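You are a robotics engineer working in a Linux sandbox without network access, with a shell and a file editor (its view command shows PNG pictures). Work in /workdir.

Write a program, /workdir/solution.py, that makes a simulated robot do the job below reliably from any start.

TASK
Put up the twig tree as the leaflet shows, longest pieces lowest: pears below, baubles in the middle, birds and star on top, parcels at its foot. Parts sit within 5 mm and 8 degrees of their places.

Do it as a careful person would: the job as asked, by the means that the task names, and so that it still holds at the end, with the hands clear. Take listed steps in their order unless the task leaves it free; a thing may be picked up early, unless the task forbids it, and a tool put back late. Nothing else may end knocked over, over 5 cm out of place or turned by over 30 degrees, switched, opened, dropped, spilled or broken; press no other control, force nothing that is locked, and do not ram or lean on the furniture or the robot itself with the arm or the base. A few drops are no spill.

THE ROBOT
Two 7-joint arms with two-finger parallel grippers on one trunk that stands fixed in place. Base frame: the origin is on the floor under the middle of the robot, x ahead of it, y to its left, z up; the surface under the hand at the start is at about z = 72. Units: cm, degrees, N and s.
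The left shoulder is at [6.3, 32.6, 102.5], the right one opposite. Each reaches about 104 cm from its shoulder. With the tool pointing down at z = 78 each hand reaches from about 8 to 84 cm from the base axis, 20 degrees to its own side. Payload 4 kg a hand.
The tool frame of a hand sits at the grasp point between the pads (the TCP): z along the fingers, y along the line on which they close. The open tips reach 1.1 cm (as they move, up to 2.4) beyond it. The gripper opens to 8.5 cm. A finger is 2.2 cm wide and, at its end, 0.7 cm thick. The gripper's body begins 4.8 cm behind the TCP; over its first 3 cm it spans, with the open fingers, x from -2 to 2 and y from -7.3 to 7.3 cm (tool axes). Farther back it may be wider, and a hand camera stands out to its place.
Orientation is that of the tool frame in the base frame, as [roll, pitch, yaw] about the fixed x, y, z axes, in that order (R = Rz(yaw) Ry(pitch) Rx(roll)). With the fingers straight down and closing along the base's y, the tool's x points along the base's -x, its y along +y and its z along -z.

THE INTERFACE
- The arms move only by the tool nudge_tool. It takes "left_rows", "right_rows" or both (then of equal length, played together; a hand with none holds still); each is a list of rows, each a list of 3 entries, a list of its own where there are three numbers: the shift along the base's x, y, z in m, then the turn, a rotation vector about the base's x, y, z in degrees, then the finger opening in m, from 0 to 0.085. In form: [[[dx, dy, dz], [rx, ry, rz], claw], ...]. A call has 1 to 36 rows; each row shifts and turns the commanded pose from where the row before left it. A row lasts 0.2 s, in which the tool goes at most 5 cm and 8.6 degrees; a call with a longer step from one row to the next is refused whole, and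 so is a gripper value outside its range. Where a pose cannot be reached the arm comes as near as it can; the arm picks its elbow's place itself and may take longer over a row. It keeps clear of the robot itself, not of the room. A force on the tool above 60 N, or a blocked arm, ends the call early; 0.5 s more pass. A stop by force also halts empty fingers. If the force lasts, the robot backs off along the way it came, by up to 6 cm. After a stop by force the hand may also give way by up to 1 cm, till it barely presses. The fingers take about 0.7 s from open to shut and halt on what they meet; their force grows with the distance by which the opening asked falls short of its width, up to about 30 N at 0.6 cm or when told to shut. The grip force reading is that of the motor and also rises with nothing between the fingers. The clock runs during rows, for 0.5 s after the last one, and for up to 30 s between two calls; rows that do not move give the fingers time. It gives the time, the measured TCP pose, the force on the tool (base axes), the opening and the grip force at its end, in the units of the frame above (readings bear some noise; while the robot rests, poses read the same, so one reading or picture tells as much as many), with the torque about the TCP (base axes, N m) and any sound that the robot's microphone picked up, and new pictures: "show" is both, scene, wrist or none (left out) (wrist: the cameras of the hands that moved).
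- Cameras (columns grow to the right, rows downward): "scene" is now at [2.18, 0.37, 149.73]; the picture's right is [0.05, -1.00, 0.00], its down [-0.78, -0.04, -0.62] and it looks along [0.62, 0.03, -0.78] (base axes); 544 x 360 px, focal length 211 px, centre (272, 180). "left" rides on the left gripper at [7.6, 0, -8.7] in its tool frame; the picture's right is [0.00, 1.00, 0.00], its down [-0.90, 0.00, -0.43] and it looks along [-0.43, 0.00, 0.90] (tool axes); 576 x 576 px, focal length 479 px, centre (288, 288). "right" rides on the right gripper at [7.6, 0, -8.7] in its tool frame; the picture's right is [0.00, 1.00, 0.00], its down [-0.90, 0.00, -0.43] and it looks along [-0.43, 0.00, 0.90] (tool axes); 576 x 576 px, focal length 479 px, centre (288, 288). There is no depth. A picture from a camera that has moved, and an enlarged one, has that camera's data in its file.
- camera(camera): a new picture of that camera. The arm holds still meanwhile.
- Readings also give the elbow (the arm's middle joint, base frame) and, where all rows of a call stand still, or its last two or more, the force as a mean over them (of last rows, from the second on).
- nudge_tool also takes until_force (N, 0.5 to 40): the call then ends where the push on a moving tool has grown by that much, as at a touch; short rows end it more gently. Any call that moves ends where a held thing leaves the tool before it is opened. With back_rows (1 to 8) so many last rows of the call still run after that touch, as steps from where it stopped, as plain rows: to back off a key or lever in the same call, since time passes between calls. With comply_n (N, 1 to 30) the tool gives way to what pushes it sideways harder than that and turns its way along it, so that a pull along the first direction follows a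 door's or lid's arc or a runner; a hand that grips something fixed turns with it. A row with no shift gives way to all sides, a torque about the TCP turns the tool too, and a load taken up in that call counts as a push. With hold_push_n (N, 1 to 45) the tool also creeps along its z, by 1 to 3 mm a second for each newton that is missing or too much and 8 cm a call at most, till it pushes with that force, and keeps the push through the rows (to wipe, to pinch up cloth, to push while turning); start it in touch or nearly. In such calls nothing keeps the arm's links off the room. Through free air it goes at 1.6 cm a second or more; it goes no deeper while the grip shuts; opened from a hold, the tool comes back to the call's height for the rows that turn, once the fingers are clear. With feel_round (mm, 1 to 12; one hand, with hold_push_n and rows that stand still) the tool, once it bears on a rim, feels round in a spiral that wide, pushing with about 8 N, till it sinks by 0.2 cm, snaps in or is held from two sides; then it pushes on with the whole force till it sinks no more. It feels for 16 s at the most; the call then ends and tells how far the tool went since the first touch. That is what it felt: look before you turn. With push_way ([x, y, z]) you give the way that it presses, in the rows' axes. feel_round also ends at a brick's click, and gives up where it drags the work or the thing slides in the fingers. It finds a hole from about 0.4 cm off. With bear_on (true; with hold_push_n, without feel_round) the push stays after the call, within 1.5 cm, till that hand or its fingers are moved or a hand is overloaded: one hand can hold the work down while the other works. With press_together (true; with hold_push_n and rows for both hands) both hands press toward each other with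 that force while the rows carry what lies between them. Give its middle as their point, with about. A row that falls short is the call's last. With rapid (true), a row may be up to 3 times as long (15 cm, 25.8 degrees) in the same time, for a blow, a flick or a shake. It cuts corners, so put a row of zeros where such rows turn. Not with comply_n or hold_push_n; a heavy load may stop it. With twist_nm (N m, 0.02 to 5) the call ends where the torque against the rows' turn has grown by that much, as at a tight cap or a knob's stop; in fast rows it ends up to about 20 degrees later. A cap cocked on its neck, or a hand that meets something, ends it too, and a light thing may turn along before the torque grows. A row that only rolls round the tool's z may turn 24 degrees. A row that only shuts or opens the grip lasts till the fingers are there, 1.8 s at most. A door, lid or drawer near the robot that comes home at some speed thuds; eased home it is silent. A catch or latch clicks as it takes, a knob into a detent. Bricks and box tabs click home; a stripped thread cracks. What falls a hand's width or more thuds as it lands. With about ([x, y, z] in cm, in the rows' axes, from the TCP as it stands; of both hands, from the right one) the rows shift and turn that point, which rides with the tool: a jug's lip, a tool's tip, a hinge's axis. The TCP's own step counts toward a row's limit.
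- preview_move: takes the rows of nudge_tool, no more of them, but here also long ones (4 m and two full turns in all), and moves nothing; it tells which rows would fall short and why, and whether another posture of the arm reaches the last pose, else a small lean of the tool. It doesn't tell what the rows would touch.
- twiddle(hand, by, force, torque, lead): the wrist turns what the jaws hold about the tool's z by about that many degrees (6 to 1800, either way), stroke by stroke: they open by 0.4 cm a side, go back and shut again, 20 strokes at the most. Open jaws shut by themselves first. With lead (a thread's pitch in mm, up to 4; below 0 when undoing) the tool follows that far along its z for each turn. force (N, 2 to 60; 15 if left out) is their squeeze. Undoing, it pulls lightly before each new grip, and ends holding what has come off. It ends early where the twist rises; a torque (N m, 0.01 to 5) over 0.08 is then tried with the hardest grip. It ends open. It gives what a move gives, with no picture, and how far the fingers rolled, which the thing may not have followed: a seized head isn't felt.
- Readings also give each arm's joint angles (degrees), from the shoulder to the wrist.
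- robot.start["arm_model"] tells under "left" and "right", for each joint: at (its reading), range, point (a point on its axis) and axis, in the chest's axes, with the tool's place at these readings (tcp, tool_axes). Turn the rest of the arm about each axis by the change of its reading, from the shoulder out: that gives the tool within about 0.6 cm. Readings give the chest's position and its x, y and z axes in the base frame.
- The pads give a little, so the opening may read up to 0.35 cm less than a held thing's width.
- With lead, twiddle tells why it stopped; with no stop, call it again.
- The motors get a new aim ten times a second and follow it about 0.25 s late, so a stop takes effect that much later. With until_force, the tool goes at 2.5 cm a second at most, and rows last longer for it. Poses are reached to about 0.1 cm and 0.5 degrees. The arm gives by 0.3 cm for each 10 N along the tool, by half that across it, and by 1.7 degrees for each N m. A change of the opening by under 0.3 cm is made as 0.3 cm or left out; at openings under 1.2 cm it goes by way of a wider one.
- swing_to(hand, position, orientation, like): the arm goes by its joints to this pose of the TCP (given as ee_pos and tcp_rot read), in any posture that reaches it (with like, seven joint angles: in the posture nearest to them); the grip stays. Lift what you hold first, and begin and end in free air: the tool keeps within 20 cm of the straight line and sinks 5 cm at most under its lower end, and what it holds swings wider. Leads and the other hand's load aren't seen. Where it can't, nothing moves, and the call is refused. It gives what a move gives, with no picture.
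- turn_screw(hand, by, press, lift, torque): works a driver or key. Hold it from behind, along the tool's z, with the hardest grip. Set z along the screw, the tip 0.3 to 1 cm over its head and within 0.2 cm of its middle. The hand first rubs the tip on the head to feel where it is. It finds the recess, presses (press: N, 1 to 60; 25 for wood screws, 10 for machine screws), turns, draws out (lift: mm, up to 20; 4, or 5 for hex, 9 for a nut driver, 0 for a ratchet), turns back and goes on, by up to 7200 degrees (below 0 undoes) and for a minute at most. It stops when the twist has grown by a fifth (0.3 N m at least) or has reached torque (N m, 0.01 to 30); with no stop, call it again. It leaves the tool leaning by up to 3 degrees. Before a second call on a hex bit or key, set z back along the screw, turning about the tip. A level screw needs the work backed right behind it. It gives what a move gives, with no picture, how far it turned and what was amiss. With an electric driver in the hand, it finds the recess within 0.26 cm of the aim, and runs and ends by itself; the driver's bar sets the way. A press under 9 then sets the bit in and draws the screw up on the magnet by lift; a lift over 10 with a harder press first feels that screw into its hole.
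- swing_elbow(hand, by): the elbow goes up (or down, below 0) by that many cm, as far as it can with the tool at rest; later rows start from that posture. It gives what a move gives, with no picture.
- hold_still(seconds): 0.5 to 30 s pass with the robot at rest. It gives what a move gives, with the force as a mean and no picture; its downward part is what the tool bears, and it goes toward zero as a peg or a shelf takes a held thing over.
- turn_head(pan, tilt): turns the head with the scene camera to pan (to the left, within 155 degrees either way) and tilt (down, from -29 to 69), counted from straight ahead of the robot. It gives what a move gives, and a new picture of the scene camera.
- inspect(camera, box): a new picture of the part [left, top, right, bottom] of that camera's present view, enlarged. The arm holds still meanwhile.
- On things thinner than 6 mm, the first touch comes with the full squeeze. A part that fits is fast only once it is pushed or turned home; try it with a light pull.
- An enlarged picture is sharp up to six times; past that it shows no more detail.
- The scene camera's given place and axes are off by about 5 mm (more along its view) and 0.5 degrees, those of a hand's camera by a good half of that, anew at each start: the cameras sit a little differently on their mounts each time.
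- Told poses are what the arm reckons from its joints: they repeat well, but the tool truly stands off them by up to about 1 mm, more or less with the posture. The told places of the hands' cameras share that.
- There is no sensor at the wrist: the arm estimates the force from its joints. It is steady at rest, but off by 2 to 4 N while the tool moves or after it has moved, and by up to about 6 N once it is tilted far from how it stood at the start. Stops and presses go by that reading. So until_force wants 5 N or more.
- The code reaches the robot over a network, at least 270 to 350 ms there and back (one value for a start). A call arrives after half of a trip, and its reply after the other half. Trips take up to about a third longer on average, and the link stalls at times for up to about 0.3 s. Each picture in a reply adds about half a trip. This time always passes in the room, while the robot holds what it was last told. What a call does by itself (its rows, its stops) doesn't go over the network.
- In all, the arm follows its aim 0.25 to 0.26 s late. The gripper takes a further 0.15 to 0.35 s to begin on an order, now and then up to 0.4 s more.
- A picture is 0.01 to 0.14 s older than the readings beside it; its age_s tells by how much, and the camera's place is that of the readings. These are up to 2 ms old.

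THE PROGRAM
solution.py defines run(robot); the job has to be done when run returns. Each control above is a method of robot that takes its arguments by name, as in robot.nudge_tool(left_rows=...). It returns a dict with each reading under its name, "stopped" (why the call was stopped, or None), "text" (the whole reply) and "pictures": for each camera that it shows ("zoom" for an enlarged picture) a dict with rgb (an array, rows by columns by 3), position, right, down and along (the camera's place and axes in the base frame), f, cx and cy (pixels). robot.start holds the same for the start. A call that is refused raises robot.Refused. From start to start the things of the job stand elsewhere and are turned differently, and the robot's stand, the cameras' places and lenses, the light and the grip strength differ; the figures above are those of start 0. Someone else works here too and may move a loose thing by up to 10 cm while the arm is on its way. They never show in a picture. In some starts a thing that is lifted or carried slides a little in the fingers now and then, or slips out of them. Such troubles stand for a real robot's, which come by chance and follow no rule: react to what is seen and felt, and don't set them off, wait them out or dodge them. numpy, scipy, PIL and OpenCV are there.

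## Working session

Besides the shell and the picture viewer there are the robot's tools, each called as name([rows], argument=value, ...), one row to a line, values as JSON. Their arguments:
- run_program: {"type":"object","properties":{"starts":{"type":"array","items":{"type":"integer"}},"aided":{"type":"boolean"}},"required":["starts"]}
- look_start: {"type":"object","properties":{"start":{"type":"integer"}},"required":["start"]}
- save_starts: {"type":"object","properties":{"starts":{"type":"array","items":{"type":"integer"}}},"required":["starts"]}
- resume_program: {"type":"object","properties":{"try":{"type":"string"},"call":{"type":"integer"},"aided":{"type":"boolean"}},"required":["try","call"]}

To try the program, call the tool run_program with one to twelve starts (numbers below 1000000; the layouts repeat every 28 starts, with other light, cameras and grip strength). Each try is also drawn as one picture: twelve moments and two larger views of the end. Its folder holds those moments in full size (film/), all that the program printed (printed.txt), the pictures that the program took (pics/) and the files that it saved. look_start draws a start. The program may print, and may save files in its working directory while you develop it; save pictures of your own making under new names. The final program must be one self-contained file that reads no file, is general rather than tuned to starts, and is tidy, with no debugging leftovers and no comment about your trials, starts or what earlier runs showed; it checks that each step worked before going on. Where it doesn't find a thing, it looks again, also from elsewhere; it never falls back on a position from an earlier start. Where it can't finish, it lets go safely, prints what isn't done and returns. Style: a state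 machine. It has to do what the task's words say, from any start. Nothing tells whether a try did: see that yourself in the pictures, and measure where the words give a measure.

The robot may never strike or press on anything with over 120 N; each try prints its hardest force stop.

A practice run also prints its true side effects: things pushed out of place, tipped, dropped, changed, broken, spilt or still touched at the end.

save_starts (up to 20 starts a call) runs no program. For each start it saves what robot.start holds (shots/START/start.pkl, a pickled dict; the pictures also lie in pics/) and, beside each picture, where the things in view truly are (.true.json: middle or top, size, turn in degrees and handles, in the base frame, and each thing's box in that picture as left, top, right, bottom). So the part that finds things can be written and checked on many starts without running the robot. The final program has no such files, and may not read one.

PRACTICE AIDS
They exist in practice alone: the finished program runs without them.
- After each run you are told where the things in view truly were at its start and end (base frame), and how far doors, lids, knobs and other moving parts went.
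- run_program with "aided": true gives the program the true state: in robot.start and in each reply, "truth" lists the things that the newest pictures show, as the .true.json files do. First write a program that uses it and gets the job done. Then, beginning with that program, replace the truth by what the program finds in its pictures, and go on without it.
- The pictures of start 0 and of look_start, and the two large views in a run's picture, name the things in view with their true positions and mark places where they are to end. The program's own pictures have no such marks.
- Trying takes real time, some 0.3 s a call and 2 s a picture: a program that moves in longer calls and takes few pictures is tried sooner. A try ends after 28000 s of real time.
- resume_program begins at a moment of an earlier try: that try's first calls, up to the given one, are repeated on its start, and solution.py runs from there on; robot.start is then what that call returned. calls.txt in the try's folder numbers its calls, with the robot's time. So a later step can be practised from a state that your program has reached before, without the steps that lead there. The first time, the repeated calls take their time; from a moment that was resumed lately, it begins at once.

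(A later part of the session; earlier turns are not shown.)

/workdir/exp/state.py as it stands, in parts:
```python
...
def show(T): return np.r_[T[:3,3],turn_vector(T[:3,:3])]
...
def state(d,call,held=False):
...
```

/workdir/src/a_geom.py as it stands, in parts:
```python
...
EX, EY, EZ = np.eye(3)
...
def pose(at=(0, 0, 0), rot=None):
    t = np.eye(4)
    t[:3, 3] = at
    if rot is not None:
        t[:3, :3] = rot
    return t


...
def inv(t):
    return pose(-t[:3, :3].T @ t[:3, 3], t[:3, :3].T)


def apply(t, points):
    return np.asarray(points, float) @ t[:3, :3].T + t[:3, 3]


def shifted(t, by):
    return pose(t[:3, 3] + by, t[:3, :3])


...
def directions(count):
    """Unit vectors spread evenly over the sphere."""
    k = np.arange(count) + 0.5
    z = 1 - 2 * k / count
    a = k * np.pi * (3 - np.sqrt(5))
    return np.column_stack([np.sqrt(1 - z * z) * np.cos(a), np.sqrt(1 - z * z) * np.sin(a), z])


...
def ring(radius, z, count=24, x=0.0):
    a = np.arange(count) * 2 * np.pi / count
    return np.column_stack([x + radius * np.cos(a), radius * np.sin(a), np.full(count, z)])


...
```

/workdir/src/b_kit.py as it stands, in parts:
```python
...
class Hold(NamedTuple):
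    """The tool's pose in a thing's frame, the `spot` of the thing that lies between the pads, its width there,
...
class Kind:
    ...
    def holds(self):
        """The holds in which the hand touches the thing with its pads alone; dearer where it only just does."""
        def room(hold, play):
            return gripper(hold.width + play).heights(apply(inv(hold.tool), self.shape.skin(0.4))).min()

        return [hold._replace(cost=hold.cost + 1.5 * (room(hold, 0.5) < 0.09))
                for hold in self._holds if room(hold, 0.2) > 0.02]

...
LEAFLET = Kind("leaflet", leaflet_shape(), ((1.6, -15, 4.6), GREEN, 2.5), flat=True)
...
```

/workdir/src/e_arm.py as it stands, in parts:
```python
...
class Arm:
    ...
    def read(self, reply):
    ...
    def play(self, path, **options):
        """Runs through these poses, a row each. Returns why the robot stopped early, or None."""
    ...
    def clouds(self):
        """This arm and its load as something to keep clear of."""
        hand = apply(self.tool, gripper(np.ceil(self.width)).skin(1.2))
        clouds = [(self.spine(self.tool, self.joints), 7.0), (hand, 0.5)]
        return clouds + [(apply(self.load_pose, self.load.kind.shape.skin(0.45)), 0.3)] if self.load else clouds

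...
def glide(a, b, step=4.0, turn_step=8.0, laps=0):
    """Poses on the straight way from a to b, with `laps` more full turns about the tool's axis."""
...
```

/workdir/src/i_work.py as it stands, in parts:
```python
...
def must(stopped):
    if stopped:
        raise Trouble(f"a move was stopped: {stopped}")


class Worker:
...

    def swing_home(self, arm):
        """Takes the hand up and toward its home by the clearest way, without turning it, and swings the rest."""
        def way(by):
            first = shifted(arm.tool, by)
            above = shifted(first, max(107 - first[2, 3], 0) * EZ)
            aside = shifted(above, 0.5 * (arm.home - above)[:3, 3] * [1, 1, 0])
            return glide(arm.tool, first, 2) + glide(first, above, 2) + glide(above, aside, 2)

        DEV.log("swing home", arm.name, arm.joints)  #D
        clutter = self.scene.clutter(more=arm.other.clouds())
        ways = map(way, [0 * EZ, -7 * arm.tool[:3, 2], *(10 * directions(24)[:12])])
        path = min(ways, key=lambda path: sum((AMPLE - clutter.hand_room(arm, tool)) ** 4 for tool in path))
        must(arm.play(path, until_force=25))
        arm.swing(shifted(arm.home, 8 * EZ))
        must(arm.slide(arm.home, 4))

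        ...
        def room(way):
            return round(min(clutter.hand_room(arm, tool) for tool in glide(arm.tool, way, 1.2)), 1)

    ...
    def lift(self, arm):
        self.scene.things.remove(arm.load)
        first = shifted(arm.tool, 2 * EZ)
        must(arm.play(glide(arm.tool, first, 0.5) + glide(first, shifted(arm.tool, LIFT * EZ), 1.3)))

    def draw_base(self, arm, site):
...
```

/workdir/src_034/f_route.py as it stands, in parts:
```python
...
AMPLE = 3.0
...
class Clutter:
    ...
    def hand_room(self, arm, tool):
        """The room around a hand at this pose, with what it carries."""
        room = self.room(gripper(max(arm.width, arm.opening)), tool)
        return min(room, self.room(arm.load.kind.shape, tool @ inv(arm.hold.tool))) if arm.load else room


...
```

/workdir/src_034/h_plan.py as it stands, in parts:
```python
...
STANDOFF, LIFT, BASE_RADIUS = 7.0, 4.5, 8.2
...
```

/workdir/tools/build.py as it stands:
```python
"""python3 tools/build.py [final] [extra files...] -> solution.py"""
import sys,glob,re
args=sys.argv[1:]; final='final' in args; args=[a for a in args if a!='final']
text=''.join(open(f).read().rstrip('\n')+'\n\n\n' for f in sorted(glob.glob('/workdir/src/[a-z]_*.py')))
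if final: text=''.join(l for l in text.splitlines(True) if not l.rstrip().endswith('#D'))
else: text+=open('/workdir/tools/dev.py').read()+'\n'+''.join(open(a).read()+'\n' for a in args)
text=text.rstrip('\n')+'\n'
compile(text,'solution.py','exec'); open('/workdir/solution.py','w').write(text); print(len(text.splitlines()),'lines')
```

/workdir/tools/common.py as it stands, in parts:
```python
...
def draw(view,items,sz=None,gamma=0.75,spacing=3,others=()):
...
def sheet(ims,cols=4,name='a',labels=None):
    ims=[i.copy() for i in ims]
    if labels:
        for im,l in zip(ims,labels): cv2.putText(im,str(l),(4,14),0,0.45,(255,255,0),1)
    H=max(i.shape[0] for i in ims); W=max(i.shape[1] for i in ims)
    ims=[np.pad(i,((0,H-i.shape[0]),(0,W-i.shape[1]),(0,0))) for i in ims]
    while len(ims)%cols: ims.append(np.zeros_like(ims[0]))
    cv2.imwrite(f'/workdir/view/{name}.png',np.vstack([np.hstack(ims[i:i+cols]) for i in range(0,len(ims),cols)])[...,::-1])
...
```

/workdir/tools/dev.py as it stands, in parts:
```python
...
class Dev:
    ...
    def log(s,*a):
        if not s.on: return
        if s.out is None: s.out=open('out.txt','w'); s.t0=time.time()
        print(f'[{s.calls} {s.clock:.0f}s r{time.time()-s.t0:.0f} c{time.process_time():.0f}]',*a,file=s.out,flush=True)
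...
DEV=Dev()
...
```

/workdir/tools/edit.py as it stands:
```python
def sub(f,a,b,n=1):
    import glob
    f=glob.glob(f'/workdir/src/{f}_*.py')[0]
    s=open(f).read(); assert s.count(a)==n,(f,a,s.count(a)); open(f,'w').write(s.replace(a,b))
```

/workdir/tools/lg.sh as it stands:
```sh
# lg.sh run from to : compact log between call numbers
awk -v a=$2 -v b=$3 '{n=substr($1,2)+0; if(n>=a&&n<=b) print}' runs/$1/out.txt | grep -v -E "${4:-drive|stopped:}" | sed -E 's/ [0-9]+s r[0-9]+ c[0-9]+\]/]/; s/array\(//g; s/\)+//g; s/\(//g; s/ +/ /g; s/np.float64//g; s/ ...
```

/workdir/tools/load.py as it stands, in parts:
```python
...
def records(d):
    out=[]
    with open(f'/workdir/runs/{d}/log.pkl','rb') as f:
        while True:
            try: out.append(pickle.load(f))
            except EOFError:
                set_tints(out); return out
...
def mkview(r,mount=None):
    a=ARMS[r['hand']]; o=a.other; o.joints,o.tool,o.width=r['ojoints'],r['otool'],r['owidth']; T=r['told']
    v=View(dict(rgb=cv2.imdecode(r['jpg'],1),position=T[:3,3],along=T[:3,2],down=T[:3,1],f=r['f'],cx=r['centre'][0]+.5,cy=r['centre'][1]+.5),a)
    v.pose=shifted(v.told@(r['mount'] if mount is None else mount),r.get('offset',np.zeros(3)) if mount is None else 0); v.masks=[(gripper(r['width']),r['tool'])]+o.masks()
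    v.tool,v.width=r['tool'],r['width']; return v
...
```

```bash
cd /workdir; cat src/j_job.py; cat src/e_arm.py
```

```text
# ---------------------------------------------------------------------------
# The job, as a state machine.
# ---------------------------------------------------------------------------

State = enum.Enum("State", "PREPARE SURVEY CHOOSE EXAMINE MAKE_ROOM MOVE_BASE REARRANGE PICK_UP CARRY HAND_OVER "
                           "SEAT VERIFY PUT_DOWN RECOVER LOOK_AGAIN INSPECT FINISH DONE")
MOST_TROUBLES, MOST_STATES, MOST_SURVEYS, MOST_SHIFTS = 40, 700, 8, 8
AWKWARD = 8.5


class Job:
    """Each state is a method that does its part and returns the next state. Trouble leads to RECOVER."""

    def __init__(self, robot):
        self.worker = Worker(robot)
        self.scene, self.planner, self.arms = self.worker.scene, self.worker.planner, self.worker.arms
        self.site = self.pick = self.step = self.exchange = self.trouble = self.suspect = None
        self.placed, self.views = None, []
        self.room_made = self.inspected = False
        self.stuck, self.unsure, self.turn_known = [], [], set()
        self.troubles = self.surveys = self.hauls = self.fumbles = 0
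        self.shifts = collections.Counter()

    def run(self):
        state = State.PREPARE
        for count in itertools.count():
            if state is State.DONE:
                return
            if self.troubles > MOST_TROUBLES or count > MOST_STATES:
                state = State.FINISH
            DEV.log("==", state.name, self.step.kind.name if self.step else "")  #D
            try:
                state = getattr(self, state.name.lower())()
            except (Trouble, ValueError, LookupError) as trouble:
                DEV.log("!! TROUBLE", trouble, "" if isinstance(trouble, Trouble) else traceback.format_exc())  #D
                self.troubles += 1
                self.trouble, state = trouble, State.DONE if state is State.FINISH else State.RECOVER

    @property
    def holder(self):
        return next((arm for arm in self.arms if arm.load), None)

    @property
    def tumbled(self):
        """The small parts that may lie otherwise than they seem to."""
        return [part for part in self.scene.loose if part.kind in SMALL and part not in self.turn_known]

    def prepare(self):
        """Takes the hands aside, where each camera has a look at its fingers."""
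        for arm in self.arms:
            arm.swing(pose((40, 42 * arm.side, 100), DOWN))
        for arm in self.arms:
            arm.look_at_fingers()
        return State.SURVEY

    def survey(self):
        """Looks over the whole table."""
        if self.surveys >= MOST_SURVEYS:
            return State.FINISH
        self.surveys += 1
        views = self.worker.survey_views(self.surveys - 1)
        if not self.scene.base:
            self.worker.calibrate(views)
        self.worker.take_stock(views, *self.scene.table, least=PLAUSIBLE)
        self.unsure = [part for part in self.scene.loose if part.merit < SURE]
        if not self.troubles:
            self.turn_known.update(part for part in self.scene.loose if part.upright and part.merit > SURE)
        return State.CHOOSE

    def choose(self):
        """Picks the next step of the leaflet and the part for it."""
        scene = self.scene
        if self.holder:
            return State.CARRY
        if not all(arm.fingers for arm in self.arms):
            return State.PREPARE
        if self.unsure:
            self.suspect = self.unsure.pop().centre
            return State.LOOK_AGAIN
        if self.room_made:
            scene.claim()
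        if self.tumbled:
            return State.EXAMINE
        if not self.room_made:
            incomplete = self.surveys == 1 and self.worker.missing(PARTS + RACKS + [LEAFLET])
            return State.SURVEY if incomplete or not scene.base else State.MAKE_ROOM
        steps = scene.open_steps()
        if not steps:
            return State.FINISH if self.inspected else State.INSPECT
        options = [(self.planner.pick_for(part, step), step)
                   for step in steps for part in scene.loose if part.kind is step.kind]
        if not options:
            return State.SURVEY
        self.pick, self.step = min(options, key=lambda option: option[0].cost)
        DEV.log("options", [round(float(o[0].cost), 1) for o in options])  #D
        return State.PICK_UP if self.pick.cost < AWKWARD else State.REARRANGE

    def examine(self):
        part = self.tumbled[0]
        self.turn_known.add(part)
        self.worker.examine(part)
        return State.CHOOSE

    def rearrange(self):
        """The next part lies badly: moves it, or what hems it in, to a better place."""
        scene, planner = self.scene, self.planner
        parts = [part for part in scene.loose if part.kind in [step.kind for step in scene.open_steps()]]
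        movable = [part for part in parts if self.shifts[part.kind] < MOST_SHIFTS]
        pick = cheapest(map(planner.any_pick, movable))
        if np.isfinite(self.pick.cost) and (np.isinf(pick.cost) or self.pick.thing in self.shifts):
            return State.PICK_UP
        if np.isinf(pick.cost):
            near = [thing for part in parts for thing in planner.hemming(part) if not self.shifts[thing]]
            pick = cheapest(map(planner.any_pick, near))
        if np.isinf(pick.cost):
            pick = cheapest(map(planner.makeshift_pick, movable))
        if np.isinf(pick.cost):
            self.suspect = parts[0].centre
            raise Trouble(f"the {parts[0].kind.name} cannot be gripped where it lies")
        return self.shift(pick)

    def shift(self, pick):
        self.pick, self.step = pick, None
        return State.PICK_UP

    def make_room(self):
        """Clears the way for the base to a site within easy reach, and takes away what the tree would shut in."""
        scene, planner = self.scene, self.planner
        self.site = planner.site(self.stuck) if self.hauls < 3 else scene.base.pose[:3, 3]
        DEV.log("site", self.site, scene.base.pose[:3, 3])  #D
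        if np.linalg.norm(self.site - scene.base.pose[:3, 3]) > 1:
            in_the_way = planner.in_the_way(self.site)
            if not in_the_way:
                return State.MOVE_BASE
            pick = cheapest(planner.any_pick(part) for part in in_the_way if self.shifts[part] < 2)
            if np.isfinite(pick.cost):
                return self.shift(pick)
            self.stuck += in_the_way
            return State.MAKE_ROOM
        for part in scene.loose:
            to_come = scene.clouds_to_come(max(step.stage for step in scene.steps if step.kind is part.kind))
            later = planner.any_pick(part, to_come).cost
            if later > 3 and self.shifts[part] < 2:
                pick = planner.any_pick(part)
                if pick.cost < later - 2:
                    return self.shift(pick)
        self.room_made = True
        return State.CHOOSE

    def move_base(self):
        pick = self.planner.haul(self.site)
        self.hauls += 1
        DEV.log("haul", pick.cost, pick.arm and pick.arm.name)  #D
        if np.isfinite(pick.cost) and self.worker.take(pick):
            self.worker.draw_base(pick.arm, self.site)
        return State.CHOOSE

    def pick_up(self):
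        DEV.log("pick", self.pick.thing.kind.name, self.pick.thing.pose[:3, 3], round(float(self.pick.cost), 1), self.pick.arm.name, self.pick.hold.width, self.pick.hold.gape, (self.pick.thing.pose @ self.pick.hold.tool)[:3, 2])  #D
        if not self.worker.take(self.pick):
            return State.CHOOSE
        self.worker.lift(self.pick.arm)
        self.fumbles = 0
        return State.CARRY

    def carry(self):
        """Decides where the held part goes: to its place, to the other hand, or back onto the table."""
        arm = self.holder
        if not self.step or self.fumbles > 3 or self.step not in self.scene.open_steps():
            return State.PUT_DOWN
        cost, hold = self.planner.berth(arm, self.step.place) if arm.hold.firm else (np.inf, None)
        if np.isfinite(cost):
            arm.hold = hold
            return State.SEAT
        self.exchange = self.planner.handing(arm, self.step)
        return State.HAND_OVER if np.isfinite(self.exchange.cost) else State.PUT_DOWN

    def hand_over(self):
        self.fumbles += 1
        self.worker.hand_over(self.holder, self.exchange)
        return State.CARRY

    def seat(self):
        self.fumbles += 2
        self.placed, self.inspected = self.holder.load, False
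        self.views = self.worker.seat(self.holder, self.step)
        return State.VERIFY

    def verify(self):
        if not self.worker.sits_right(self.placed, self.step, self.views):
            raise Astray(self.placed)
        self.step.part, self.step.sound = self.placed, True
        return State.CHOOSE

    def put_down(self):
        self.shifts.update([self.holder.load, self.holder.load.kind])
        self.turn_known.discard(self.holder.load)
        self.worker.put_down(self.holder, self.site)
        return State.CHOOSE

    def recover(self):
        """Frees the hands, and works out what has to be looked for."""
        worker, astray = self.worker, getattr(self.trouble, "thing", None)
        if astray:
            self.suspect = astray.centre
        for arm in self.arms:
            if arm.load:
                arm.grip(0)
            if arm.load and not arm.holds_on():
                self.suspect, arm.load = arm.tool[:3, 3], None
        if worker.aim:
            self.planner.failed.append(worker.aim)
            worker.back_off(worker.aim[0])
        if astray and len(self.scene.tree) > 1 and astray in self.scene.tree + [self.placed]:
            return State.INSPECT
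        return State.CHOOSE if self.suspect is None else State.LOOK_AGAIN

    def look_again(self):
        """Looks closely at a part of the table, and then at the tree if it stands near."""
        centre, self.suspect = np.r_[self.suspect[:2], TABLE + 1], None
        if self.holder:
            self.worker.park(self.holder)
        self.worker.take_stock(self.worker.views_around(centre), centre[:2] - 16, centre[:2] + 16)
        near_tree = self.scene.base and np.linalg.norm(self.scene.base.centre - centre) < 16
        return State.INSPECT if near_tree and len(self.scene.tree) > 4 else State.CHOOSE

    def inspect(self):
        self.suspect = None
        if self.holder:
            self.worker.park(self.holder)
        self.worker.inspect_tree()
        self.inspected = True
        return State.CHOOSE

    def finish(self):
        """Puts down what is still held, takes the hands away and tells what is not done."""
        for arm in self.arms:
            for _ in range(3):
                try:
                    if arm.load and arm.holds_on():
                        self.worker.put_down(arm, self.site)
                    self.worker.park(arm)
                    break
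                except Trouble as trouble:
                    self.planner.failed.append(self.worker.aim)
                    print(f"The {arm.name} arm is not yet clear: {trouble}.")
        undone = [step.kind.name for step in self.scene.steps if not (step.part and step.sound)]
        print(f"Not in place: {', '.join(undone)}." if undone else "The tree is up.")
        return State.DONE


def run(robot):
    Job(robot).run()
# ---------------------------------------------------------------------------
# The arms: kinematics, and the robot's controls.
# ---------------------------------------------------------------------------

UPPER_ARM, FOREARM, WRIST_TO_TCP = 42.08, 31.43, 30.95
JOINT_LOW = np.array([-172, -123, -172, 14, -172, 10, -171])
JOINT_HIGH = np.array([172, 123, 172, 142, 172, 114, 171])
SWIVEL = 55.0
DOWN = np.diag([-1.0, 1.0, -1.0])
CAMERA = pose((7.635, 0, -8.665), frame((-0.4302, 0, 0.9024), (-0.9024, 0, -0.4302)))
MOUNT_SLACK = (0.4, 0.4, 0.6, 0.5, 0.5, 0.5)


class Arm:
    """One arm with its hand and camera. `mount` is how the camera sits otherwise than it is told to,
    and `offset` how far the whole hand stands off its told place."""

    def __init__(self, robot, name):
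        self.robot, self.name = robot, name
        self.side = 1 if name == "left" else -1
        model = robot.start["arm_model"][name]
        chest = pose(robot.start["chest position"], np.transpose(robot.start["chest axes"]))
        self.rest_joints = np.array(model["at"], float)
        self.rest_points, self.rest_axes = apply(chest, model["point"]), unit(model["axis"]) @ chest[:3, :3].T
        self.rest_tool = chest @ pose(model["tcp"], frame(model["tool_axes"][2], model["tool_axes"][1]))
        self.skews = np.cross(np.eye(3), self.rest_axes[:, None])
        self.shoulder = self.rest_points[1]
        self.mount, self.offset = np.eye(4), np.zeros(3)
        self.other = self.load = self.hold = self.fingers = self.table_tint = None
        self.bias, self.sightings = np.zeros(3), 0
        self.read(robot.start)
        self.agree_with(View(robot.start["pictures"][name], self))
        self.opening = min(self.width, 8.5)

    def read(self, reply):
        def reading(key):
            return np.array(reply[f"{self.name}_{key}"], float)

        rot = Rotation.from_euler("xyz", reading("tcp_rot"), degrees=True).as_matrix()
        self.tool = pose(reading("ee_pos") + self.bias + self.offset, rot)
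        self.joints = reading("joint angles")
        self.width = float(reading("width"))
        self.force = reading("wrist_force")  #D

    def corrected(self, camera):
        return shifted(camera @ self.mount, self.offset)

    def agree_with(self, view):
        """Takes the tool's pose from a new picture's camera, and learns the steady bias of the readings from that."""
        tool = shifted(view.told @ inv(CAMERA), self.offset)
        self.sightings += 1
        self.bias = self.bias + (tool - self.tool)[:3, 3] / min(self.sightings, 8)
        self.tool = tool

    @property
    def home(self):
        """Where the hand waits, out of the way; with a load it stays over the table."""
        spot = (42, 41 * self.side, 104) if self.load else (40, 54 * self.side, 104)
        return pose(spot, turn(EY * -8) @ turn(EZ * -90 * self.side) @ DOWN)

    @property
    def load_pose(self):
        return self.tool @ inv(self.hold.tool)

    def holds_on(self):
        """Whether the fingers are still kept apart by their load."""
        return self.width > max(self.hold.width - 0.6, 0.25)

    def chain(self, joints):
        """The tool's pose, and a point on each joint's axis, and those axes."""
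        change = np.radians(joints - self.rest_joints)[:, None, None]
        links = np.tile(np.eye(4), (7, 1, 1))
        links[:, :3, :3] += np.sin(change) * self.skews + (1 - np.cos(change)) * self.skews @ self.skews
        links[:, :3, 3] = self.rest_points - (links[:, :3, :3] @ self.rest_points[..., None])[..., 0]
        for k in range(1, 7):
            links[k] = links[k - 1] @ links[k]
        points = (links[:, :3, :3] @ self.rest_points[..., None])[..., 0] + links[:, :3, 3]
        return links[6] @ self.rest_tool, points, (links[:, :3, :3] @ self.rest_axes[..., None])[..., 0]

    def swivel_axes(self, wrist):
        line = unit(wrist - self.shoulder)
        up = unit(EZ - line[..., 2:] * line)
        return line, up, self.side * np.cross(up, line)

    def swivel(self, joints):
        """How far the elbow leans outward from its highest place."""
        elbow, wrist = self.chain(joints)[1][[3, 5]]
        _, up, out = self.swivel_axes(wrist)
        return float(np.degrees(np.arctan2((elbow - self.shoulder) @ out, (elbow - self.shoulder) @ up)))

    @property
    def usual(self):
        """Whether shoulder, elbow and wrist are bent the way that `postures` has them."""
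        return min(self.joints[1], self.joints[5], self.swivel(self.joints)) > 0

    def postures(self, tools, swivel=SWIVEL):
        """Joint angles, to a few degrees, for a stack of tool poses. Out of reach, the elbow's angle is 0."""
        def between(a, b, axis):
            return np.arctan2((np.cross(a, b) * axis).sum(-1), (a * b).sum(-1))

        tools = np.asarray(tools)
        hand = tools[..., :3, 2]
        wrist = tools[..., :3, 3] - WRIST_TO_TCP * hand
        span = np.linalg.norm(wrist - self.shoulder, axis=-1, keepdims=True).clip(12, UPPER_ARM + FOREARM - 1e-3)
        line, up, out = self.swivel_axes(wrist)
        along = (UPPER_ARM ** 2 - FOREARM ** 2 + span ** 2) / (2 * span)
        cos, sin, _ = bearing(swivel)
        upper = unit(along * line + np.sqrt(UPPER_ARM ** 2 - along ** 2) * (cos * up + sin * out))
        fore = unit(span * line - UPPER_ARM * upper)
        hinges = [unit(np.cross(a, b)) for a, b in ((EZ, upper), (upper, fore), (fore, hand))]
        return [-self.side, 1, self.side, 1, self.side, 1, self.side] * np.degrees(np.stack([
            between(EY, hinges[0], EZ), between(EZ, upper, hinges[0]), between(hinges[0], hinges[1], upper),
            between(upper, fore, hinges[1]), between(hinges[1], hinges[2], fore), between(fore, hand, hinges[2]),
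            between(hinges[2], -tools[..., :3, 1], hand)], -1))

    def ease(self, tools):
        """By how many degrees the joints stay clear of their limits over the usual range of the elbow;
        less where the wrist comes near the robot's trunk."""
        wrist = tools[..., :2, 3] - WRIST_TO_TCP * tools[..., :2, 2]
        rooms = [joint_room(self.postures(tools, SWIVEL + more)) for more in (-10, 10)]
        return np.min(rooms + [3 * (np.linalg.norm(wrist, axis=-1) - 27), 3 * (wrist[..., 0] - 14)], axis=0)

    def follow(self, joints, path):
        """The postures along a path, as the robot picks them (least joint motion); None past a limit."""
        postures = []
        for target in path:
            for share in (0.5, 1.0):
                tool, points, axes = self.chain(joints)
                jacobian = np.hstack([np.cross(axes, tool[:3, 3] - points), axes]).T
                error = np.r_[target[:3, 3] - tool[:3, 3], cv2.Rodrigues(target[:3, :3] @ tool[:3, :3].T)[0][:, 0]]
                joints = joints + share * np.degrees(jacobian.T @ np.linalg.solve(jacobian @ jacobian.T, error))
            if joint_room(joints) < min(0, joint_room(self.joints) - 0.5):
                return None
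            postures.append(joints)
        return postures

    def spine(self, tool, joints=None):
        """Points along the arm's links, from the middle of the upper arm to the back of the hand;
        in the usual posture for this pose unless another is given."""
        points = self.chain(self.postures(tool) if joints is None else joints)[1]
        corners = [points[2], points[3], apply(tool, -WRIST_TO_TCP * EZ), apply(tool, -20 * EZ)]
        return np.vstack([np.linspace(a, b, n) for a, b, n in zip(corners, corners[1:], (5, 8, 4))])

    def call(self, control, **arguments):
        try:
            reply = getattr(self.robot, control)(**arguments)
        except self.robot.Refused as refusal:
            raise Trouble(f"{control} was refused: {refusal}") from refusal
        for arm in (self, self.other):
            if f"{arm.name}_ee_pos" in reply:
                arm.read(reply)
        return reply

    def play(self, path, **options):
        """Runs through these poses, a row each. Returns why the robot stopped early, or None."""
        poses = [self.tool] + list(path)
        rows = [[((b[:3, 3] - a[:3, 3]) / 100).tolist(), turn_vector(b[:3, :3] @ a[:3, :3].T).tolist(),
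                 self.opening / 100] for a, b in zip(poses, poses[1:])]
        for k in range(0, len(rows), 36):
            stopped = self.call("nudge_tool", **{f"{self.name}_rows": rows[k:k + 36]}, **options)["stopped"]
            if stopped:
                return stopped
        return None

    def slide(self, target, step=2.0, **options):
        """Goes straight to a pose."""
        return self.play(glide(self.tool, target, step, min(8.0, 4 * step)), **options)

    def grip(self, opening):
        self.opening = float(np.clip(opening, 0, 8.5))
        self.play([self.tool])

    def swing(self, target):
        """Goes to a pose by its joints, to end in the usual posture."""
        self.call("swing_to", hand=self.name, position=target[:3, 3].tolist(),
                  orientation=Rotation.from_matrix(target[:3, :3]).as_euler("xyz", degrees=True).tolist(),
                  like=self.postures(target).tolist())

    def set_elbow(self, joints):
        """Swings the elbow to where it is in this posture."""
        rise = self.chain(joints)[1][3, 2] - self.chain(self.joints)[1][3, 2]
        if abs(rise) > 1:
            self.call("swing_elbow", hand=self.name, by=float(rise))
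        if not self.usual:
            raise Trouble(f"the {self.name} elbow has swung the wrong way")

    def masks(self):
        """This arm as (shape, pose), for what it hides in a picture."""
        elbow, wrist = self.chain(self.joints)[1][[3, 5]]
        links = [(rod(elbow, wrist, 6, 5.5, 8), BLACK), (rod(wrist, apply(self.tool, (0, 0, -20)), 5.5, 4.5, 8), BLACK)]
        return [(gripper(self.width), self.tool), (Shape(links), np.eye(4))]

    def clouds(self):
        """This arm and its load as something to keep clear of."""
        hand = apply(self.tool, gripper(np.ceil(self.width)).skin(1.2))
        clouds = [(self.spine(self.tool, self.joints), 7.0), (hand, 0.5)]
        return clouds + [(apply(self.load_pose, self.load.kind.shape.skin(0.45)), 0.3)] if self.load else clouds

    def picture(self, target=None, radius=np.inf):
        """A picture from this hand, enlarged to show `radius` around the target if one is given."""
        zoom, lens = 1, self.robot.start["pictures"][self.name]
        size = len(lens["rgb"])
        if target is not None:
            local = apply(inv(self.tool @ CAMERA @ self.mount), target)
            zoom = max([1] + [z for z in (1.5, 2, 3, 4) if size / z > 2 * radius * lens["f"] / local[2]])
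        if zoom > 1:
            side = int(size / zoom)
            corner = np.clip(size / 2 + lens["f"] * local[:2] / local[2] - side / 2, 0, size - side).astype(int)
            shot = self.call("inspect", camera=self.name, box=[*corner.tolist(), *(corner + side).tolist()])
            picture = shot["pictures"]["zoom"]
        else:
            picture = self.call("camera", camera=self.name)["pictures"][self.name]
        view = View(picture, self)
        self.agree_with(view)
        view.masks = [(gripper(self.width), self.tool)] + self.other.masks()
        DEV.view(view)  #D
        return view

    def look_at_fingers(self):
        """Finds roughly how the camera sits, and its colour cast, from the half shut fingers over the table."""
        self.grip(3.0)
        view, found = self.picture(), []
        self.table_tint = np.median(tints(view)[:view.size[1] // 2].reshape(-1, 3), axis=0)
        view.masks, self.fingers = [], Body(finger_shape(self.width), self.tool, [view], FIXED)
        for guess in itertools.product((0, -0.4, 0.4), (0, -0.4, 0.4), (0,)):
            view.pose = view.told @ pose(guess)
            fit([self.fingers], (0.5, 0.3, 0.2, 0.1, 0.05, 0.03), loose=[([view], MOUNT_SLACK)], count=300)
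            found.append((self.fingers.score, view.pose))
            if self.fingers.score > 0.88:
                break
        self.mount = inv(view.told) @ max(found, key=lambda pair: pair[0])[1]
        DEV.log("fingers", self.name, max(f[0] for f in found), len(found), show(self.mount))  #D
        self.grip(8.5)

    def sight_base(self, base, views):
        """Finds closely how the camera sits, from its fingers and these views. Returns the base's pose as seen."""
        [view] = self.fingers.views
        view.pose = view.told @ self.mount
        body = Body(*base.solid, views, (1, 1, 1, 0.1, 0.1, 3))
        [change] = fit([self.fingers, body], (0.6, 0.4, 0.2, 0.1, 0.06, 0.04),
                       loose=[([view] + views, MOUNT_SLACK)], count=300)
        fit([body], (0.2, 0.1, 0.06), loose=[([each], VIEW_SLACK) for each in views], count=300)
        DEV.log("sight", self.name, np.array([hits.mean() for hits in body.hits.values()]), show(self.mount @ change), body.pose[:3, 3], self.fingers.score)  #D
        if sum(hits.mean() > CONFIRMED for hits in body.hits.values()) < 3:
            raise Trouble("the base is not seen well")
        self.mount = self.mount @ change
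        return body.pose


def joint_room(joints):
    return np.minimum(joints - JOINT_LOW, JOINT_HIGH - joints).min(-1)


def swing_and_roll(a, b):
    """The turn from pose a to pose b: the swing of the z axis (a rotation vector), and the roll about it."""
    swing = swing_between(a[:3, 2], b[:3, 2])
    return swing, yaw_of((turn(swing) @ a[:3, :3]).T @ b[:3, :3])


def glide(a, b, step=4.0, turn_step=8.0, laps=0):
    """Poses on the straight way from a to b, with `laps` more full turns about the tool's axis."""
    swing, roll = swing_and_roll(a, b)
    roll += 360 * laps
    shift = b[:3, 3] - a[:3, 3]
    count = int(max(np.linalg.norm(shift) / step, np.hypot(np.linalg.norm(swing), roll) / turn_step)) + 1
    return [pose(a[:3, 3] + t * shift, turn(t * swing) @ a[:3, :3] @ turn(t * roll * EZ))
            for t in np.arange(1, count + 1) / count]
```

```bash
cd /workdir; cat exp/state.py exp/s4.py exp/s5.py exp/s1.py; ls runs | tail -15; bash tools/lg.sh 035_start342 352 368 | cut -c1-220
```

```text
exec(open('/workdir/tools/load.py').read())
def show(T): return np.r_[T[:3,3],turn_vector(T[:3,:3])]
np.set_printoptions(precision=2)
K={k.name:k for k in set(PARTS+RACKS+[BASE,LEAFLET])}
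def state(d,call,held=False):
    Rs=records(d); rec=[r[2] for r in Rs if r[0]=='locate' and r[1]<=call][-1]; v=[r[2] for r in Rs if r[0]=='view' and r[2]['call']<=call][-1]
    n=int(d.split('start')[1]); W=Worker(FakeRobot(n if os.path.exists(f'/workdir/shots/{n}') else 3)); sc=W.scene; sc.table=np.array([[25,-60],[105,60.]])
    things=[Thing(K[n],p,1,p[2,2]>.99) for n,p in rec['others']]; fitted=[Thing(K[b[0]],o[0],1,o[0][2,2]>.99) for b,o in zip(rec['bodies'],rec['out'])]
    a=[x for x in W.arms if x.name==v['hand']][0]; o=a.other
    a.tool,a.joints,a.width=v['tool'],v['joints'],v['width']; o.tool,o.joints,o.width=v['otool'],v['ojoints'],v['owidth']
    for x in W.arms: x.opening=x.width
    load=fitted.pop(0) if held else None
    sc.things=things+fitted; sc.steps[0].part=[t for t in sc.things if t.kind is BASE][0]; sc.claim()
    return W,a,load
exec(open('/workdir/exp/state.py').read())
ims=[];lab=[]
for spec in sys.argv[1:]:
    d,*cuts=spec.split(','); cuts=[int(c) for c in cuts]; Rs=records(d); recs=[r[2] for r in Rs if r[0]=='locate']
    P=[p for n,p in recs[-1]['others'] if n=='leaflet'][0]; R=[r[2] for r in Rs if r[0]=='view']
    X=apply(P,np.linspace(*LEAFLET.shape.solids[0][:2],30))
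    def shown(r):
        v=mkview(r); return (v.inside(v.project(X))&(v.local(X)[:,2]>1)&~v.hidden(X)).mean()
    for a,b in zip(cuts,cuts[1:]):
        c=[r for r in R if a<=r['call']<b]
        if not c: continue
        r=max(c,key=shown); v=mkview(r); im=draw(v,[],380); F=apply(P,LEAFLET.shape.solids[0][:4])
        for k in range(4):
            Y=np.linspace(F[k],F[(k+1)%4],150); Y=Y[v.local(Y)[:,2]>2]
            for p in (v.project(Y)*380/576).astype(int): cv2.circle(im,(int(p[0]),int(p[1])),1,(255,0,0),-1)
        ims.append(im); lab.append(f"{d[9:]} {r['call']}")
sheet(ims,4,labels=lab)
exec(open('/workdir/exp/state.py').read())
C=[]
for d in sorted(os.listdir('/workdir/runs')):
    if d[:3] not in('034','035','025'): continue
    Rs=records(d); recs=[r[2] for r in Rs if r[0]=='locate']
    P=[p for n,p in recs[-1]['others'] if n=='leaflet']
    if not P: continue
    P=P[0]
    for r in [r[2] for r in Rs if r[0]=='view']:
        cam=r['told']; e=apply(inv(P),cam[:3,3])
        if abs(e[1])<24: continue
        s=np.sign(e[1]); X=apply(P,[(x,21*s,z) for x,z in((0,0),(5,0),(10,0),(15,0),(3,8),(6,15),(10,8))]); l=apply(inv(cam),X); px=r['centre']+r['f']*l[:,:2]/np.maximum(l[:,2:],.1)
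        ok=((px>0)&(px<576)).all(1)&(l[:,2]>2)&((px[:,1]<330)|(np.abs(px[:,0]-288)<120)*(r['width']>7))
        C.append((ok.sum()+e[0]/20,d,r,P)) if ok.sum()>=4 else None
    C=sorted(C,key=lambda c:-c[0])[:40]
seen=set(); sel=[]
for c in C:
    if (c[1],c[2]['call']//10) not in seen: seen.add((c[1],c[2]['call']//10)); sel.append(c)
pickle.dump(sel,open('/tmp/leaf.pkl','wb')); ims=[]
for s,d,r,P in sel[:8]:
    v=mkview(r); im=draw(v,[],380,gamma=1.3); F=apply(P,LEAFLET.shape.solids[0])
    for a,b in((0,1),(1,2),(2,3),(3,0),(4,5),(5,6),(7,4),(0,4),(1,5)):
        Y=np.linspace(F[a],F[b],60); Y=Y[v.local(Y)[:,2]>2]
        for p in (v.project(Y)*380/576).astype(int): cv2.circle(im,(int(p[0]),int(p[1])),1,(255,0,0),-1)
    ims.append(im)
sheet(ims,4,labels=[f"{c[1]} {c[2]['call']}" for c in sel[:8]])
exec(open('/workdir/exp/state.py').read())
W,a,_=state('035_start342',392); sc=W.scene; L,R=W.arms
print([s.kind.name for s in sc.open_steps()],L.joints,show(L.tool))
star=[t for t in sc.loose if t.kind is STAR][0]; p=W.planner.pick_for(star,sc.open_steps()[0]); print(p.cost,p.arm.name,(star.pose@p.hold.tool)[:3,2],show(star.pose))
R.tool=R.home; R.joints=np.array([-86,19.3,-66.5,97.2,15.7,67.9,-73.2]); L.opening=p.hold.gape
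planned=star.pose@p.hold.tool
route=W.route(L,backed(planned,STANDOFF),[planned,shifted(planned,LIFT*EZ)])
q=L.joints; cl=sc.clutter(more=R.clouds())
for post,leg in route:
    print('leg',post,len(leg))
    if post is not None: q=post
    if leg:
        qs=L.follow(q,leg); q=qs[-1]
        for k,(t,j) in enumerate(zip(leg,qs)):
            near=min(sc.things,key=lambda th:Clutter([th.cloud],True).hand_room(L,t))
            print(k+1,t[:3,3],t[:3,2],j.round(),round(L.swivel(j)),'room %.1f'%cl.hand_room(L,t),near.kind.name,'arm %.1f'%cl.arm_room(L.spine(t,j)))
pickle.dump(route,open('/tmp/route342.pkl','wb'))
034_start327
034_start333
034_start342
035_start111
035_start112
035_start113
035_start114
035_start115
035_start116
035_start117
035_start118
035_start119
035_start333
035_start342
035_start62
[353] loc 0.7s | short branch v138:0.65/78 v139:0.82/131 [.02 -.01 -.02 0.1 -0.1 0.2] | short trunk piece v138:0.60/159 v139:0.63/67 [.04 -.01 -.03 0.0 -0.2 -0.5] cam[.01 .01 .05 -0.0 0.1 0.1]
[357] == VERIFY short branch
[357] loc 0.1s | short branch v140:0.69/127 v141:0.82/133 [.06 -.00 .01 0.3 1.8 -0.3] | short trunk piece v140:0.66/175 v141:0.68/104 [.00 .01 .01 0.2 -0.6 -0.2] cam[-.00 .03 .02 -0.0 0.1 0.0]
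[357] SITS short branch [0.07 -0. 0.01 0.25 1.5 0.2 ]
[357] == CHOOSE short branch
[357] options [6.6]
[357] == PICK_UP short branch
[357] pick short branch [81.05 26.08 72.72] 6.6 left 0.6 2.0 [0.14 -0.07 -0.99]
[359] loc 0.3s | short branch v142:0.52/107 [-.04 -.04 .01 -0.5 0.3 0.9]
[361] grip left short branch 0.6 0.65 [0. 1.1 -1.4]
[362] == CARRY short branch
[362] == HAND_OVER short branch
[364] loc 0.1s | short branch v143:0.79/45 [-.01 -.05 .13 0.6 0.1 -0.9]
[368] loc 0.0s | short branch v144:0.84/153 v145:0.90/26 [.10 .02 .01 -0.3 -0.0 -0.6] cam[.06 .02 -.02 -0.0 0.0 -0.0]
```

```bash
cd /workdir; cat > exp/s6.py <<'EOF'
exec(open('/workdir/exp/state.py').read())
W,a,load=state('035_start342',359,held=True); sc=W.scene
Lf=[t for t in sc.things if t.kind is LEAFLET][0]
print('leaflet',show(Lf.pose)); P=apply(inv(Lf.pose)@load.pose,load.kind.shape.firm_points)
print('load in leaflet frame',P.min(0),P.max(0)); print('origin',(inv(Lf.pose)@load.pose)[:3,3],'tip',apply(inv(Lf.pose)@load.pose,(load.kind.shape.firm_points[:,0].max(),0,3)))
R=[r[2] for r in records('035_start342') if r[0]=='view' and 355<=r[2]['call']<=366]
ims=[draw(mkview(r),[],500,gamma=1.2) for r in R[-3:]]
sheet(ims,3,labels=[str(r['call']) for r in R[-3:]])
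EOF
python3 exp/s6.py; python3 - <<'EOF'
import json,glob
for f in sorted(glob.glob('/workdir/shots/*/pics/000_scene.true.json'))[:40]:
    d=json.load(open(f)); 
    L=[t for t in (d if isinstance(d,list) else d.get('things',d.values())) if 'leaflet' in json.dumps(t)]
    print(f.split('/')[3],L[:1])
EOF
```

```text
leaflet [80.18 -0.07 72.07  0.38  0.41  0.33]
load in leaflet frame [-0.26 20.48 -0.29] [ 3.98 27.89  1.95]
origin [ 0.98 26.15  0.44] tip [ 4.09 21.51  1.38]
0 []
1 []
10 []
11 []
12 []
13 []
14 []
15 []
16 []
17 []
18 []
19 []
2 []
20 []
200 []
201 []
202 []
203 []
204 []
205 []
206 []
207 []
208 []
209 []
21 []
210 []
211 []
212 []
213 []
214 []
215 []
216 []
217 []
218 []
219 []
22 []
220 []
221 []
222 []
223 []
```

View /workdir/view/a.png

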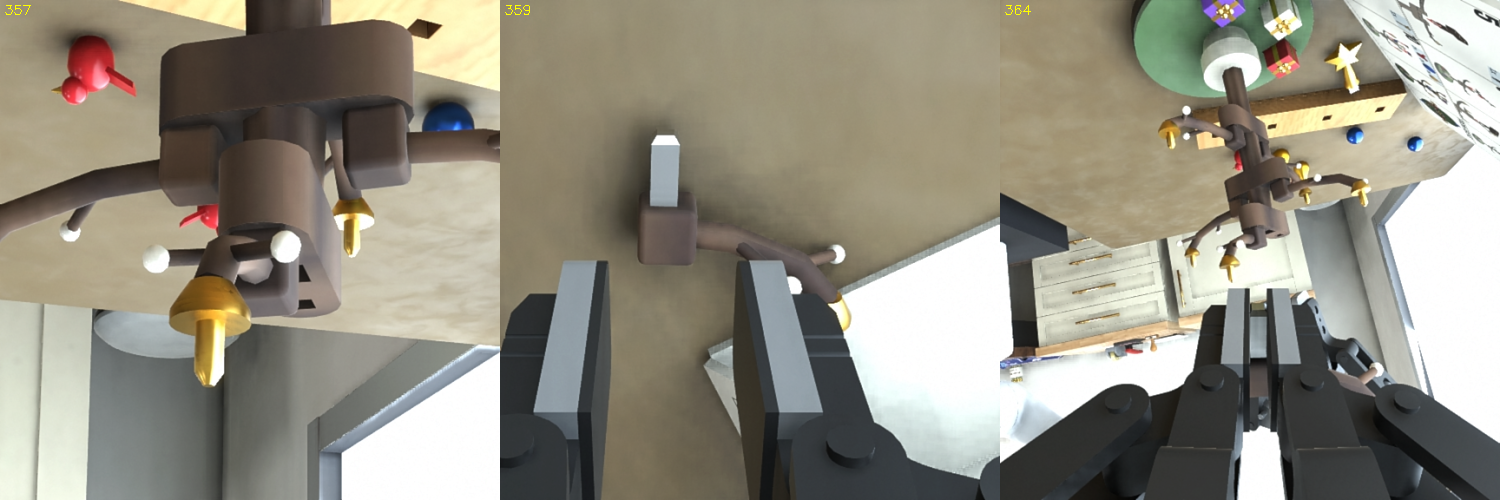

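```bash
cd /workdir; cp -r src src_035; python3 - <<'EOF'
exec(open('tools/edit.py').read())
sub('i','''        DEV.log("swing home", arm.name, arm.joints)  #D
        clutter = self.scene.clutter(more=arm.other.clouds())
        ways = map(way, [0 * EZ, -7 * arm.tool[:3, 2], *(10 * directions(24)[:12])])
        path = min(ways, key=lambda path: sum((AMPLE - clutter.hand_room(arm, tool)) ** 4 for tool in path))
        must(arm.play(path, until_force=25))
''','''        DEV.log("swing home", arm.name, arm.joints)  #D
        ways = map(way, [0 * EZ, -7 * arm.tool[:3, 2], *(10 * directions(24)[:12])])
        must(arm.play(self.clearest(arm, ways), until_force=25))
''')
sub('i','''    def swing_home(self, arm):''','''    def clearest(self, arm, paths):
        """The one of these paths that leaves the hand and its load the most room."""
        clutter = self.scene.clutter(more=arm.other.clouds())
        return min(paths, key=lambda path: sum((AMPLE - clutter.hand_room(arm, tool)) ** 4 for tool in path))

    def swing_home(self, arm):''')
sub('i','''        self.scene.things.remove(arm.load)
        first = shifted(arm.tool, 2 * EZ)
        must(arm.play(glide(arm.tool, first, 0.5) + glide(first, shifted(arm.tool, LIFT * EZ), 1.3)))
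''','''        """Lifts the load straight out of its place, and on up; to one side if it would be cramped above."""
        self.scene.things.remove(arm.load)
        first, top = shifted(arm.tool, 2 * EZ), shifted(arm.tool, LIFT * EZ)
        asides = [0 * EZ, *ring(3, 0, 12)] if self.scene.clutter().hand_room(arm, top) < 0.4 else [0 * EZ]
        ways = [[shifted(first, share * ((LIFT - 2) * EZ + by)) for share in (0.25, 0.5, 0.75, 1)] for by in asides]
        DEV.log("lift", len(asides), self.scene.clutter().hand_room(arm, top), (self.clearest(arm, ways)[-1] - top)[:3, 3])  #D
        must(arm.play(glide(arm.tool, first, 0.5) + self.clearest(arm, ways)))
''')
EOF
python3 tools/build.py; cat > exp/s7.py <<'EOF'
exec(open('/workdir/exp/state.py').read())
W,a,_=state('035_start342',359); sc=W.scene
b=[t for t in sc.loose if t.kind.name=='short branch'][0]
hold=Hold(*([inv(b.pose)@shifted(a.tool,STANDOFF*a.tool[:3,2])]+list(b.kind.holds[0][1:])))._replace(width=0.6)
print(Hold._fields)
a.tool=b.pose@hold.tool; a.load=b; a.hold=hold; a.width=0.65; a.opening=0
sc.things.remove(b); cl=sc.clutter()
first=shifted(a.tool,2*EZ)
for by in [0*EZ,*ring(3,0,12)]:
    print(by,[round(cl.hand_room(a,shifted(first,s*(2.5*EZ+by))),2) for s in (0,.25,.5,.75,1)])
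EOF
python3 exp/s7.py; bash tools/lg.sh 035_start116 420 482 'loc ' | cut -c1-200 | head -70
```

```text
2849 lines
('tool', 'spot', 'width', 'gape', 'cost', 'firm', 'flush')
[0. 0. 0.] [-0.08, -0.59, -0.47, -0.5, -0.51]
[3. 0. 0.] [-0.08, -0.38, -0.36, -0.44, -0.32]
[2.6 1.5 0. ] [-0.08, -0.22, -0.21, 0.11, 0.32]
[1.5 2.6 0. ] [-0.08, -0.34, 0.36, 0.86, 1.27]
[0. 3. 0.] [-0.08, -0.25, 0.38, 1.02, 1.64]
[-1.5  2.6  0. ] [-0.08, -0.14, 0.23, 0.83, 1.43]
[-2.6  1.5  0. ] [-0.08, -0.33, -0.27, 0.28, 0.75]
[-3.  0.  0.] [-0.08, -0.41, -0.55, -0.31, 0.29]
[-2.6 -1.5  0. ] [-0.08, -0.62, -0.77, -0.68, 0.04]
[-1.5 -2.6  0. ] [-0.08, -0.76, -0.45, -0.57, -0.61]
[-0. -3.  0.] [-0.08, -0.71, -0.52, -0.38, -0.75]
[ 1.5 -2.6  0. ] [-0.08, -0.62, -0.61, -0.5, -0.81]
[ 2.6 -1.5  0. ] [-0.08, -0.57, -0.66, -0.61, -0.48]
[421] == VERIFY short branch
[421] SITS short branch [0.1 -0.02 0.02 0.19 1.47 -0.1 ]
[421] == CHOOSE short branch
[421] options [8.3]
[421] == PICK_UP short branch
[421] pick short branch [82.65 32.04 72.74] 8.3 left 0.6 2.0 [0.3 0.05 -0.95]
[422] drive left 11 0.19395351678612216, 0.3768831652339469 [-10.7 61.7 -31.8 57.6 39.8 52.2 3.1] 29
[425] grip left short branch 0.6 0.63 [-0.2 0.1 0.6]
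[426] == CARRY short branch
[426] == HAND_OVER short branch
[427] drive right 17 0.1361028168961547, 0.3605549646014261 [-90.8 26.7 -80.5 97.3 25.9 70.9 -83.9] 35
[428] drive left 25 0.08623943159832118, 0.2670736900222263 [9.8 84.2 -81.7 41.5 12.8 75.8 114.9] 81
[430] drive right 1 0.08030187377200756, 0.41205622666249647 [-89.7 27.1 -79.6 96.8 26. 71.5 -84.1] 35
[430] !! TROUBLE the right arm finds no way 
[430] == RECOVER short branch
[432] == CHOOSE short branch
[432] == CARRY short branch
[432] == HAND_OVER short branch
[434] drive left 13 0.09068432327054697, 0.49732451369612535 [-28.8 89.8 -80.6 76.7 14.8 85.4 128.9] 82
[436] drive right 2 0.06087125944148189, 0.37402557095812494 [-90.3 27.1 -80.1 97. 26. 71.2 -83.5] 35
[436] !! TROUBLE the right arm finds no way 
[436] == RECOVER short branch
[438] == CHOOSE short branch
[438] == CARRY short branch
[438] == HAND_OVER short branch
[439] drive left 4 0.03897116593263733, 0.2784495242888476 [-40.9 81.3 -82.3 85. 10. 68.2 114.8] 79
[441] drive right 2 0.027252636495172896, 0.3740255986421034 [-90.2 26.6 -80. 97.3 26.1 71. -84.1] 35
[441] !! TROUBLE the right arm finds no way 
[441] == RECOVER short branch
[443] == CHOOSE short branch
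[443] == CARRY short branch
[443] == HAND_OVER short branch
[444] drive left 4 0.0461438020177551, 0.09509806767265647 [-29.7 84.2 -72.4 95.9 9. 49.7 103.6] 73
[446] drive right 2 0.03934946568881924, 0.30011626616408427 [-89.8 27. -80. 97. 26.4 71.5 -84.5] 35
[446] !! TROUBLE the right arm finds no way 
[446] == RECOVER short branch
[448] == CHOOSE short branch
[448] == CARRY short branch
[448] == PUT_DOWN short branch
[450] drive left 13 0.06638858189577589, 0.38208494583054753 [-13. 45.4 -32.3 98.4 -3.9 54.2 24.3] 23
[452] drive left 14 0.09269442378546074, 0.389898952152571 [-13.8 49.8 -48.4 107.7 59.8 64.2 -129.6] 36
[456] == CHOOSE short branch
[456] options [7.3]
[456] == PICK_UP short branch
[456] pick short branch [47.25 31.98 72.77] 7.3 left 0.6 2.0 [-0.14 0.07 -0.99]
[457] drive left 23 0.1530929244872778, 0.18768841204019326 [-33.6 72.7 -85.5 98.9 68. 90.3 51.8] 76
[460] grip left short branch 0.6 0.63 [-1.2 1.8 2.8]
[461] == CARRY short branch
[461] == HAND_OVER short branch
[462] drive left 24 0.13752230813902377, 0.4443065929695876 [8.8 74.7 -68.5 61.7 14.5 45.7 -55.7] 65
[464] drive right 2 0.1203885076393735, 0.3162277221128899 [-89.9 26.7 -79.6 97. 25.7 71.1 -83.4] 35
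[464] !! TROUBLE the right arm finds no way 
[464] == RECOVER short branch
[466] == CHOOSE short branch
[466] == CARRY short branch
[466] == HAND_OVER short branch
[467] drive left 17 0.13417967283581358, 0.48657557441810734 [-66.4 54.3 -80.1 105. 2.5 43.4 -63.2] 59
[469] drive right 2 0.04557505655977309, 0.29988350166562894 [-89.9 26.9 -79.7 97. 26. 71.4 -84.1] 35
[469] !! TROUBLE the right arm finds no way 
[469] == RECOVER short branch
[471] == CHOOSE short branch
[471] == CARRY short branch
[471] == HAND_OVER short branch
[472] drive left 5 0.17598491303783828, 0.2204161948861407 [-52.7 62.8 -68. 121.7 7.4 22.6 -61.9] 57
[474] drive right 2 0.09477877670952183, 0.3317413228521207 [-90. 26.8 -79.8 97. 25.8 71.3 -83.6] 35
[474] !! TROUBLE the right arm finds no way 
[474] == RECOVER short branch
[476] == CHOOSE short branch
[476] == CARRY short branch
[476] == HAND_OVER short branch
```

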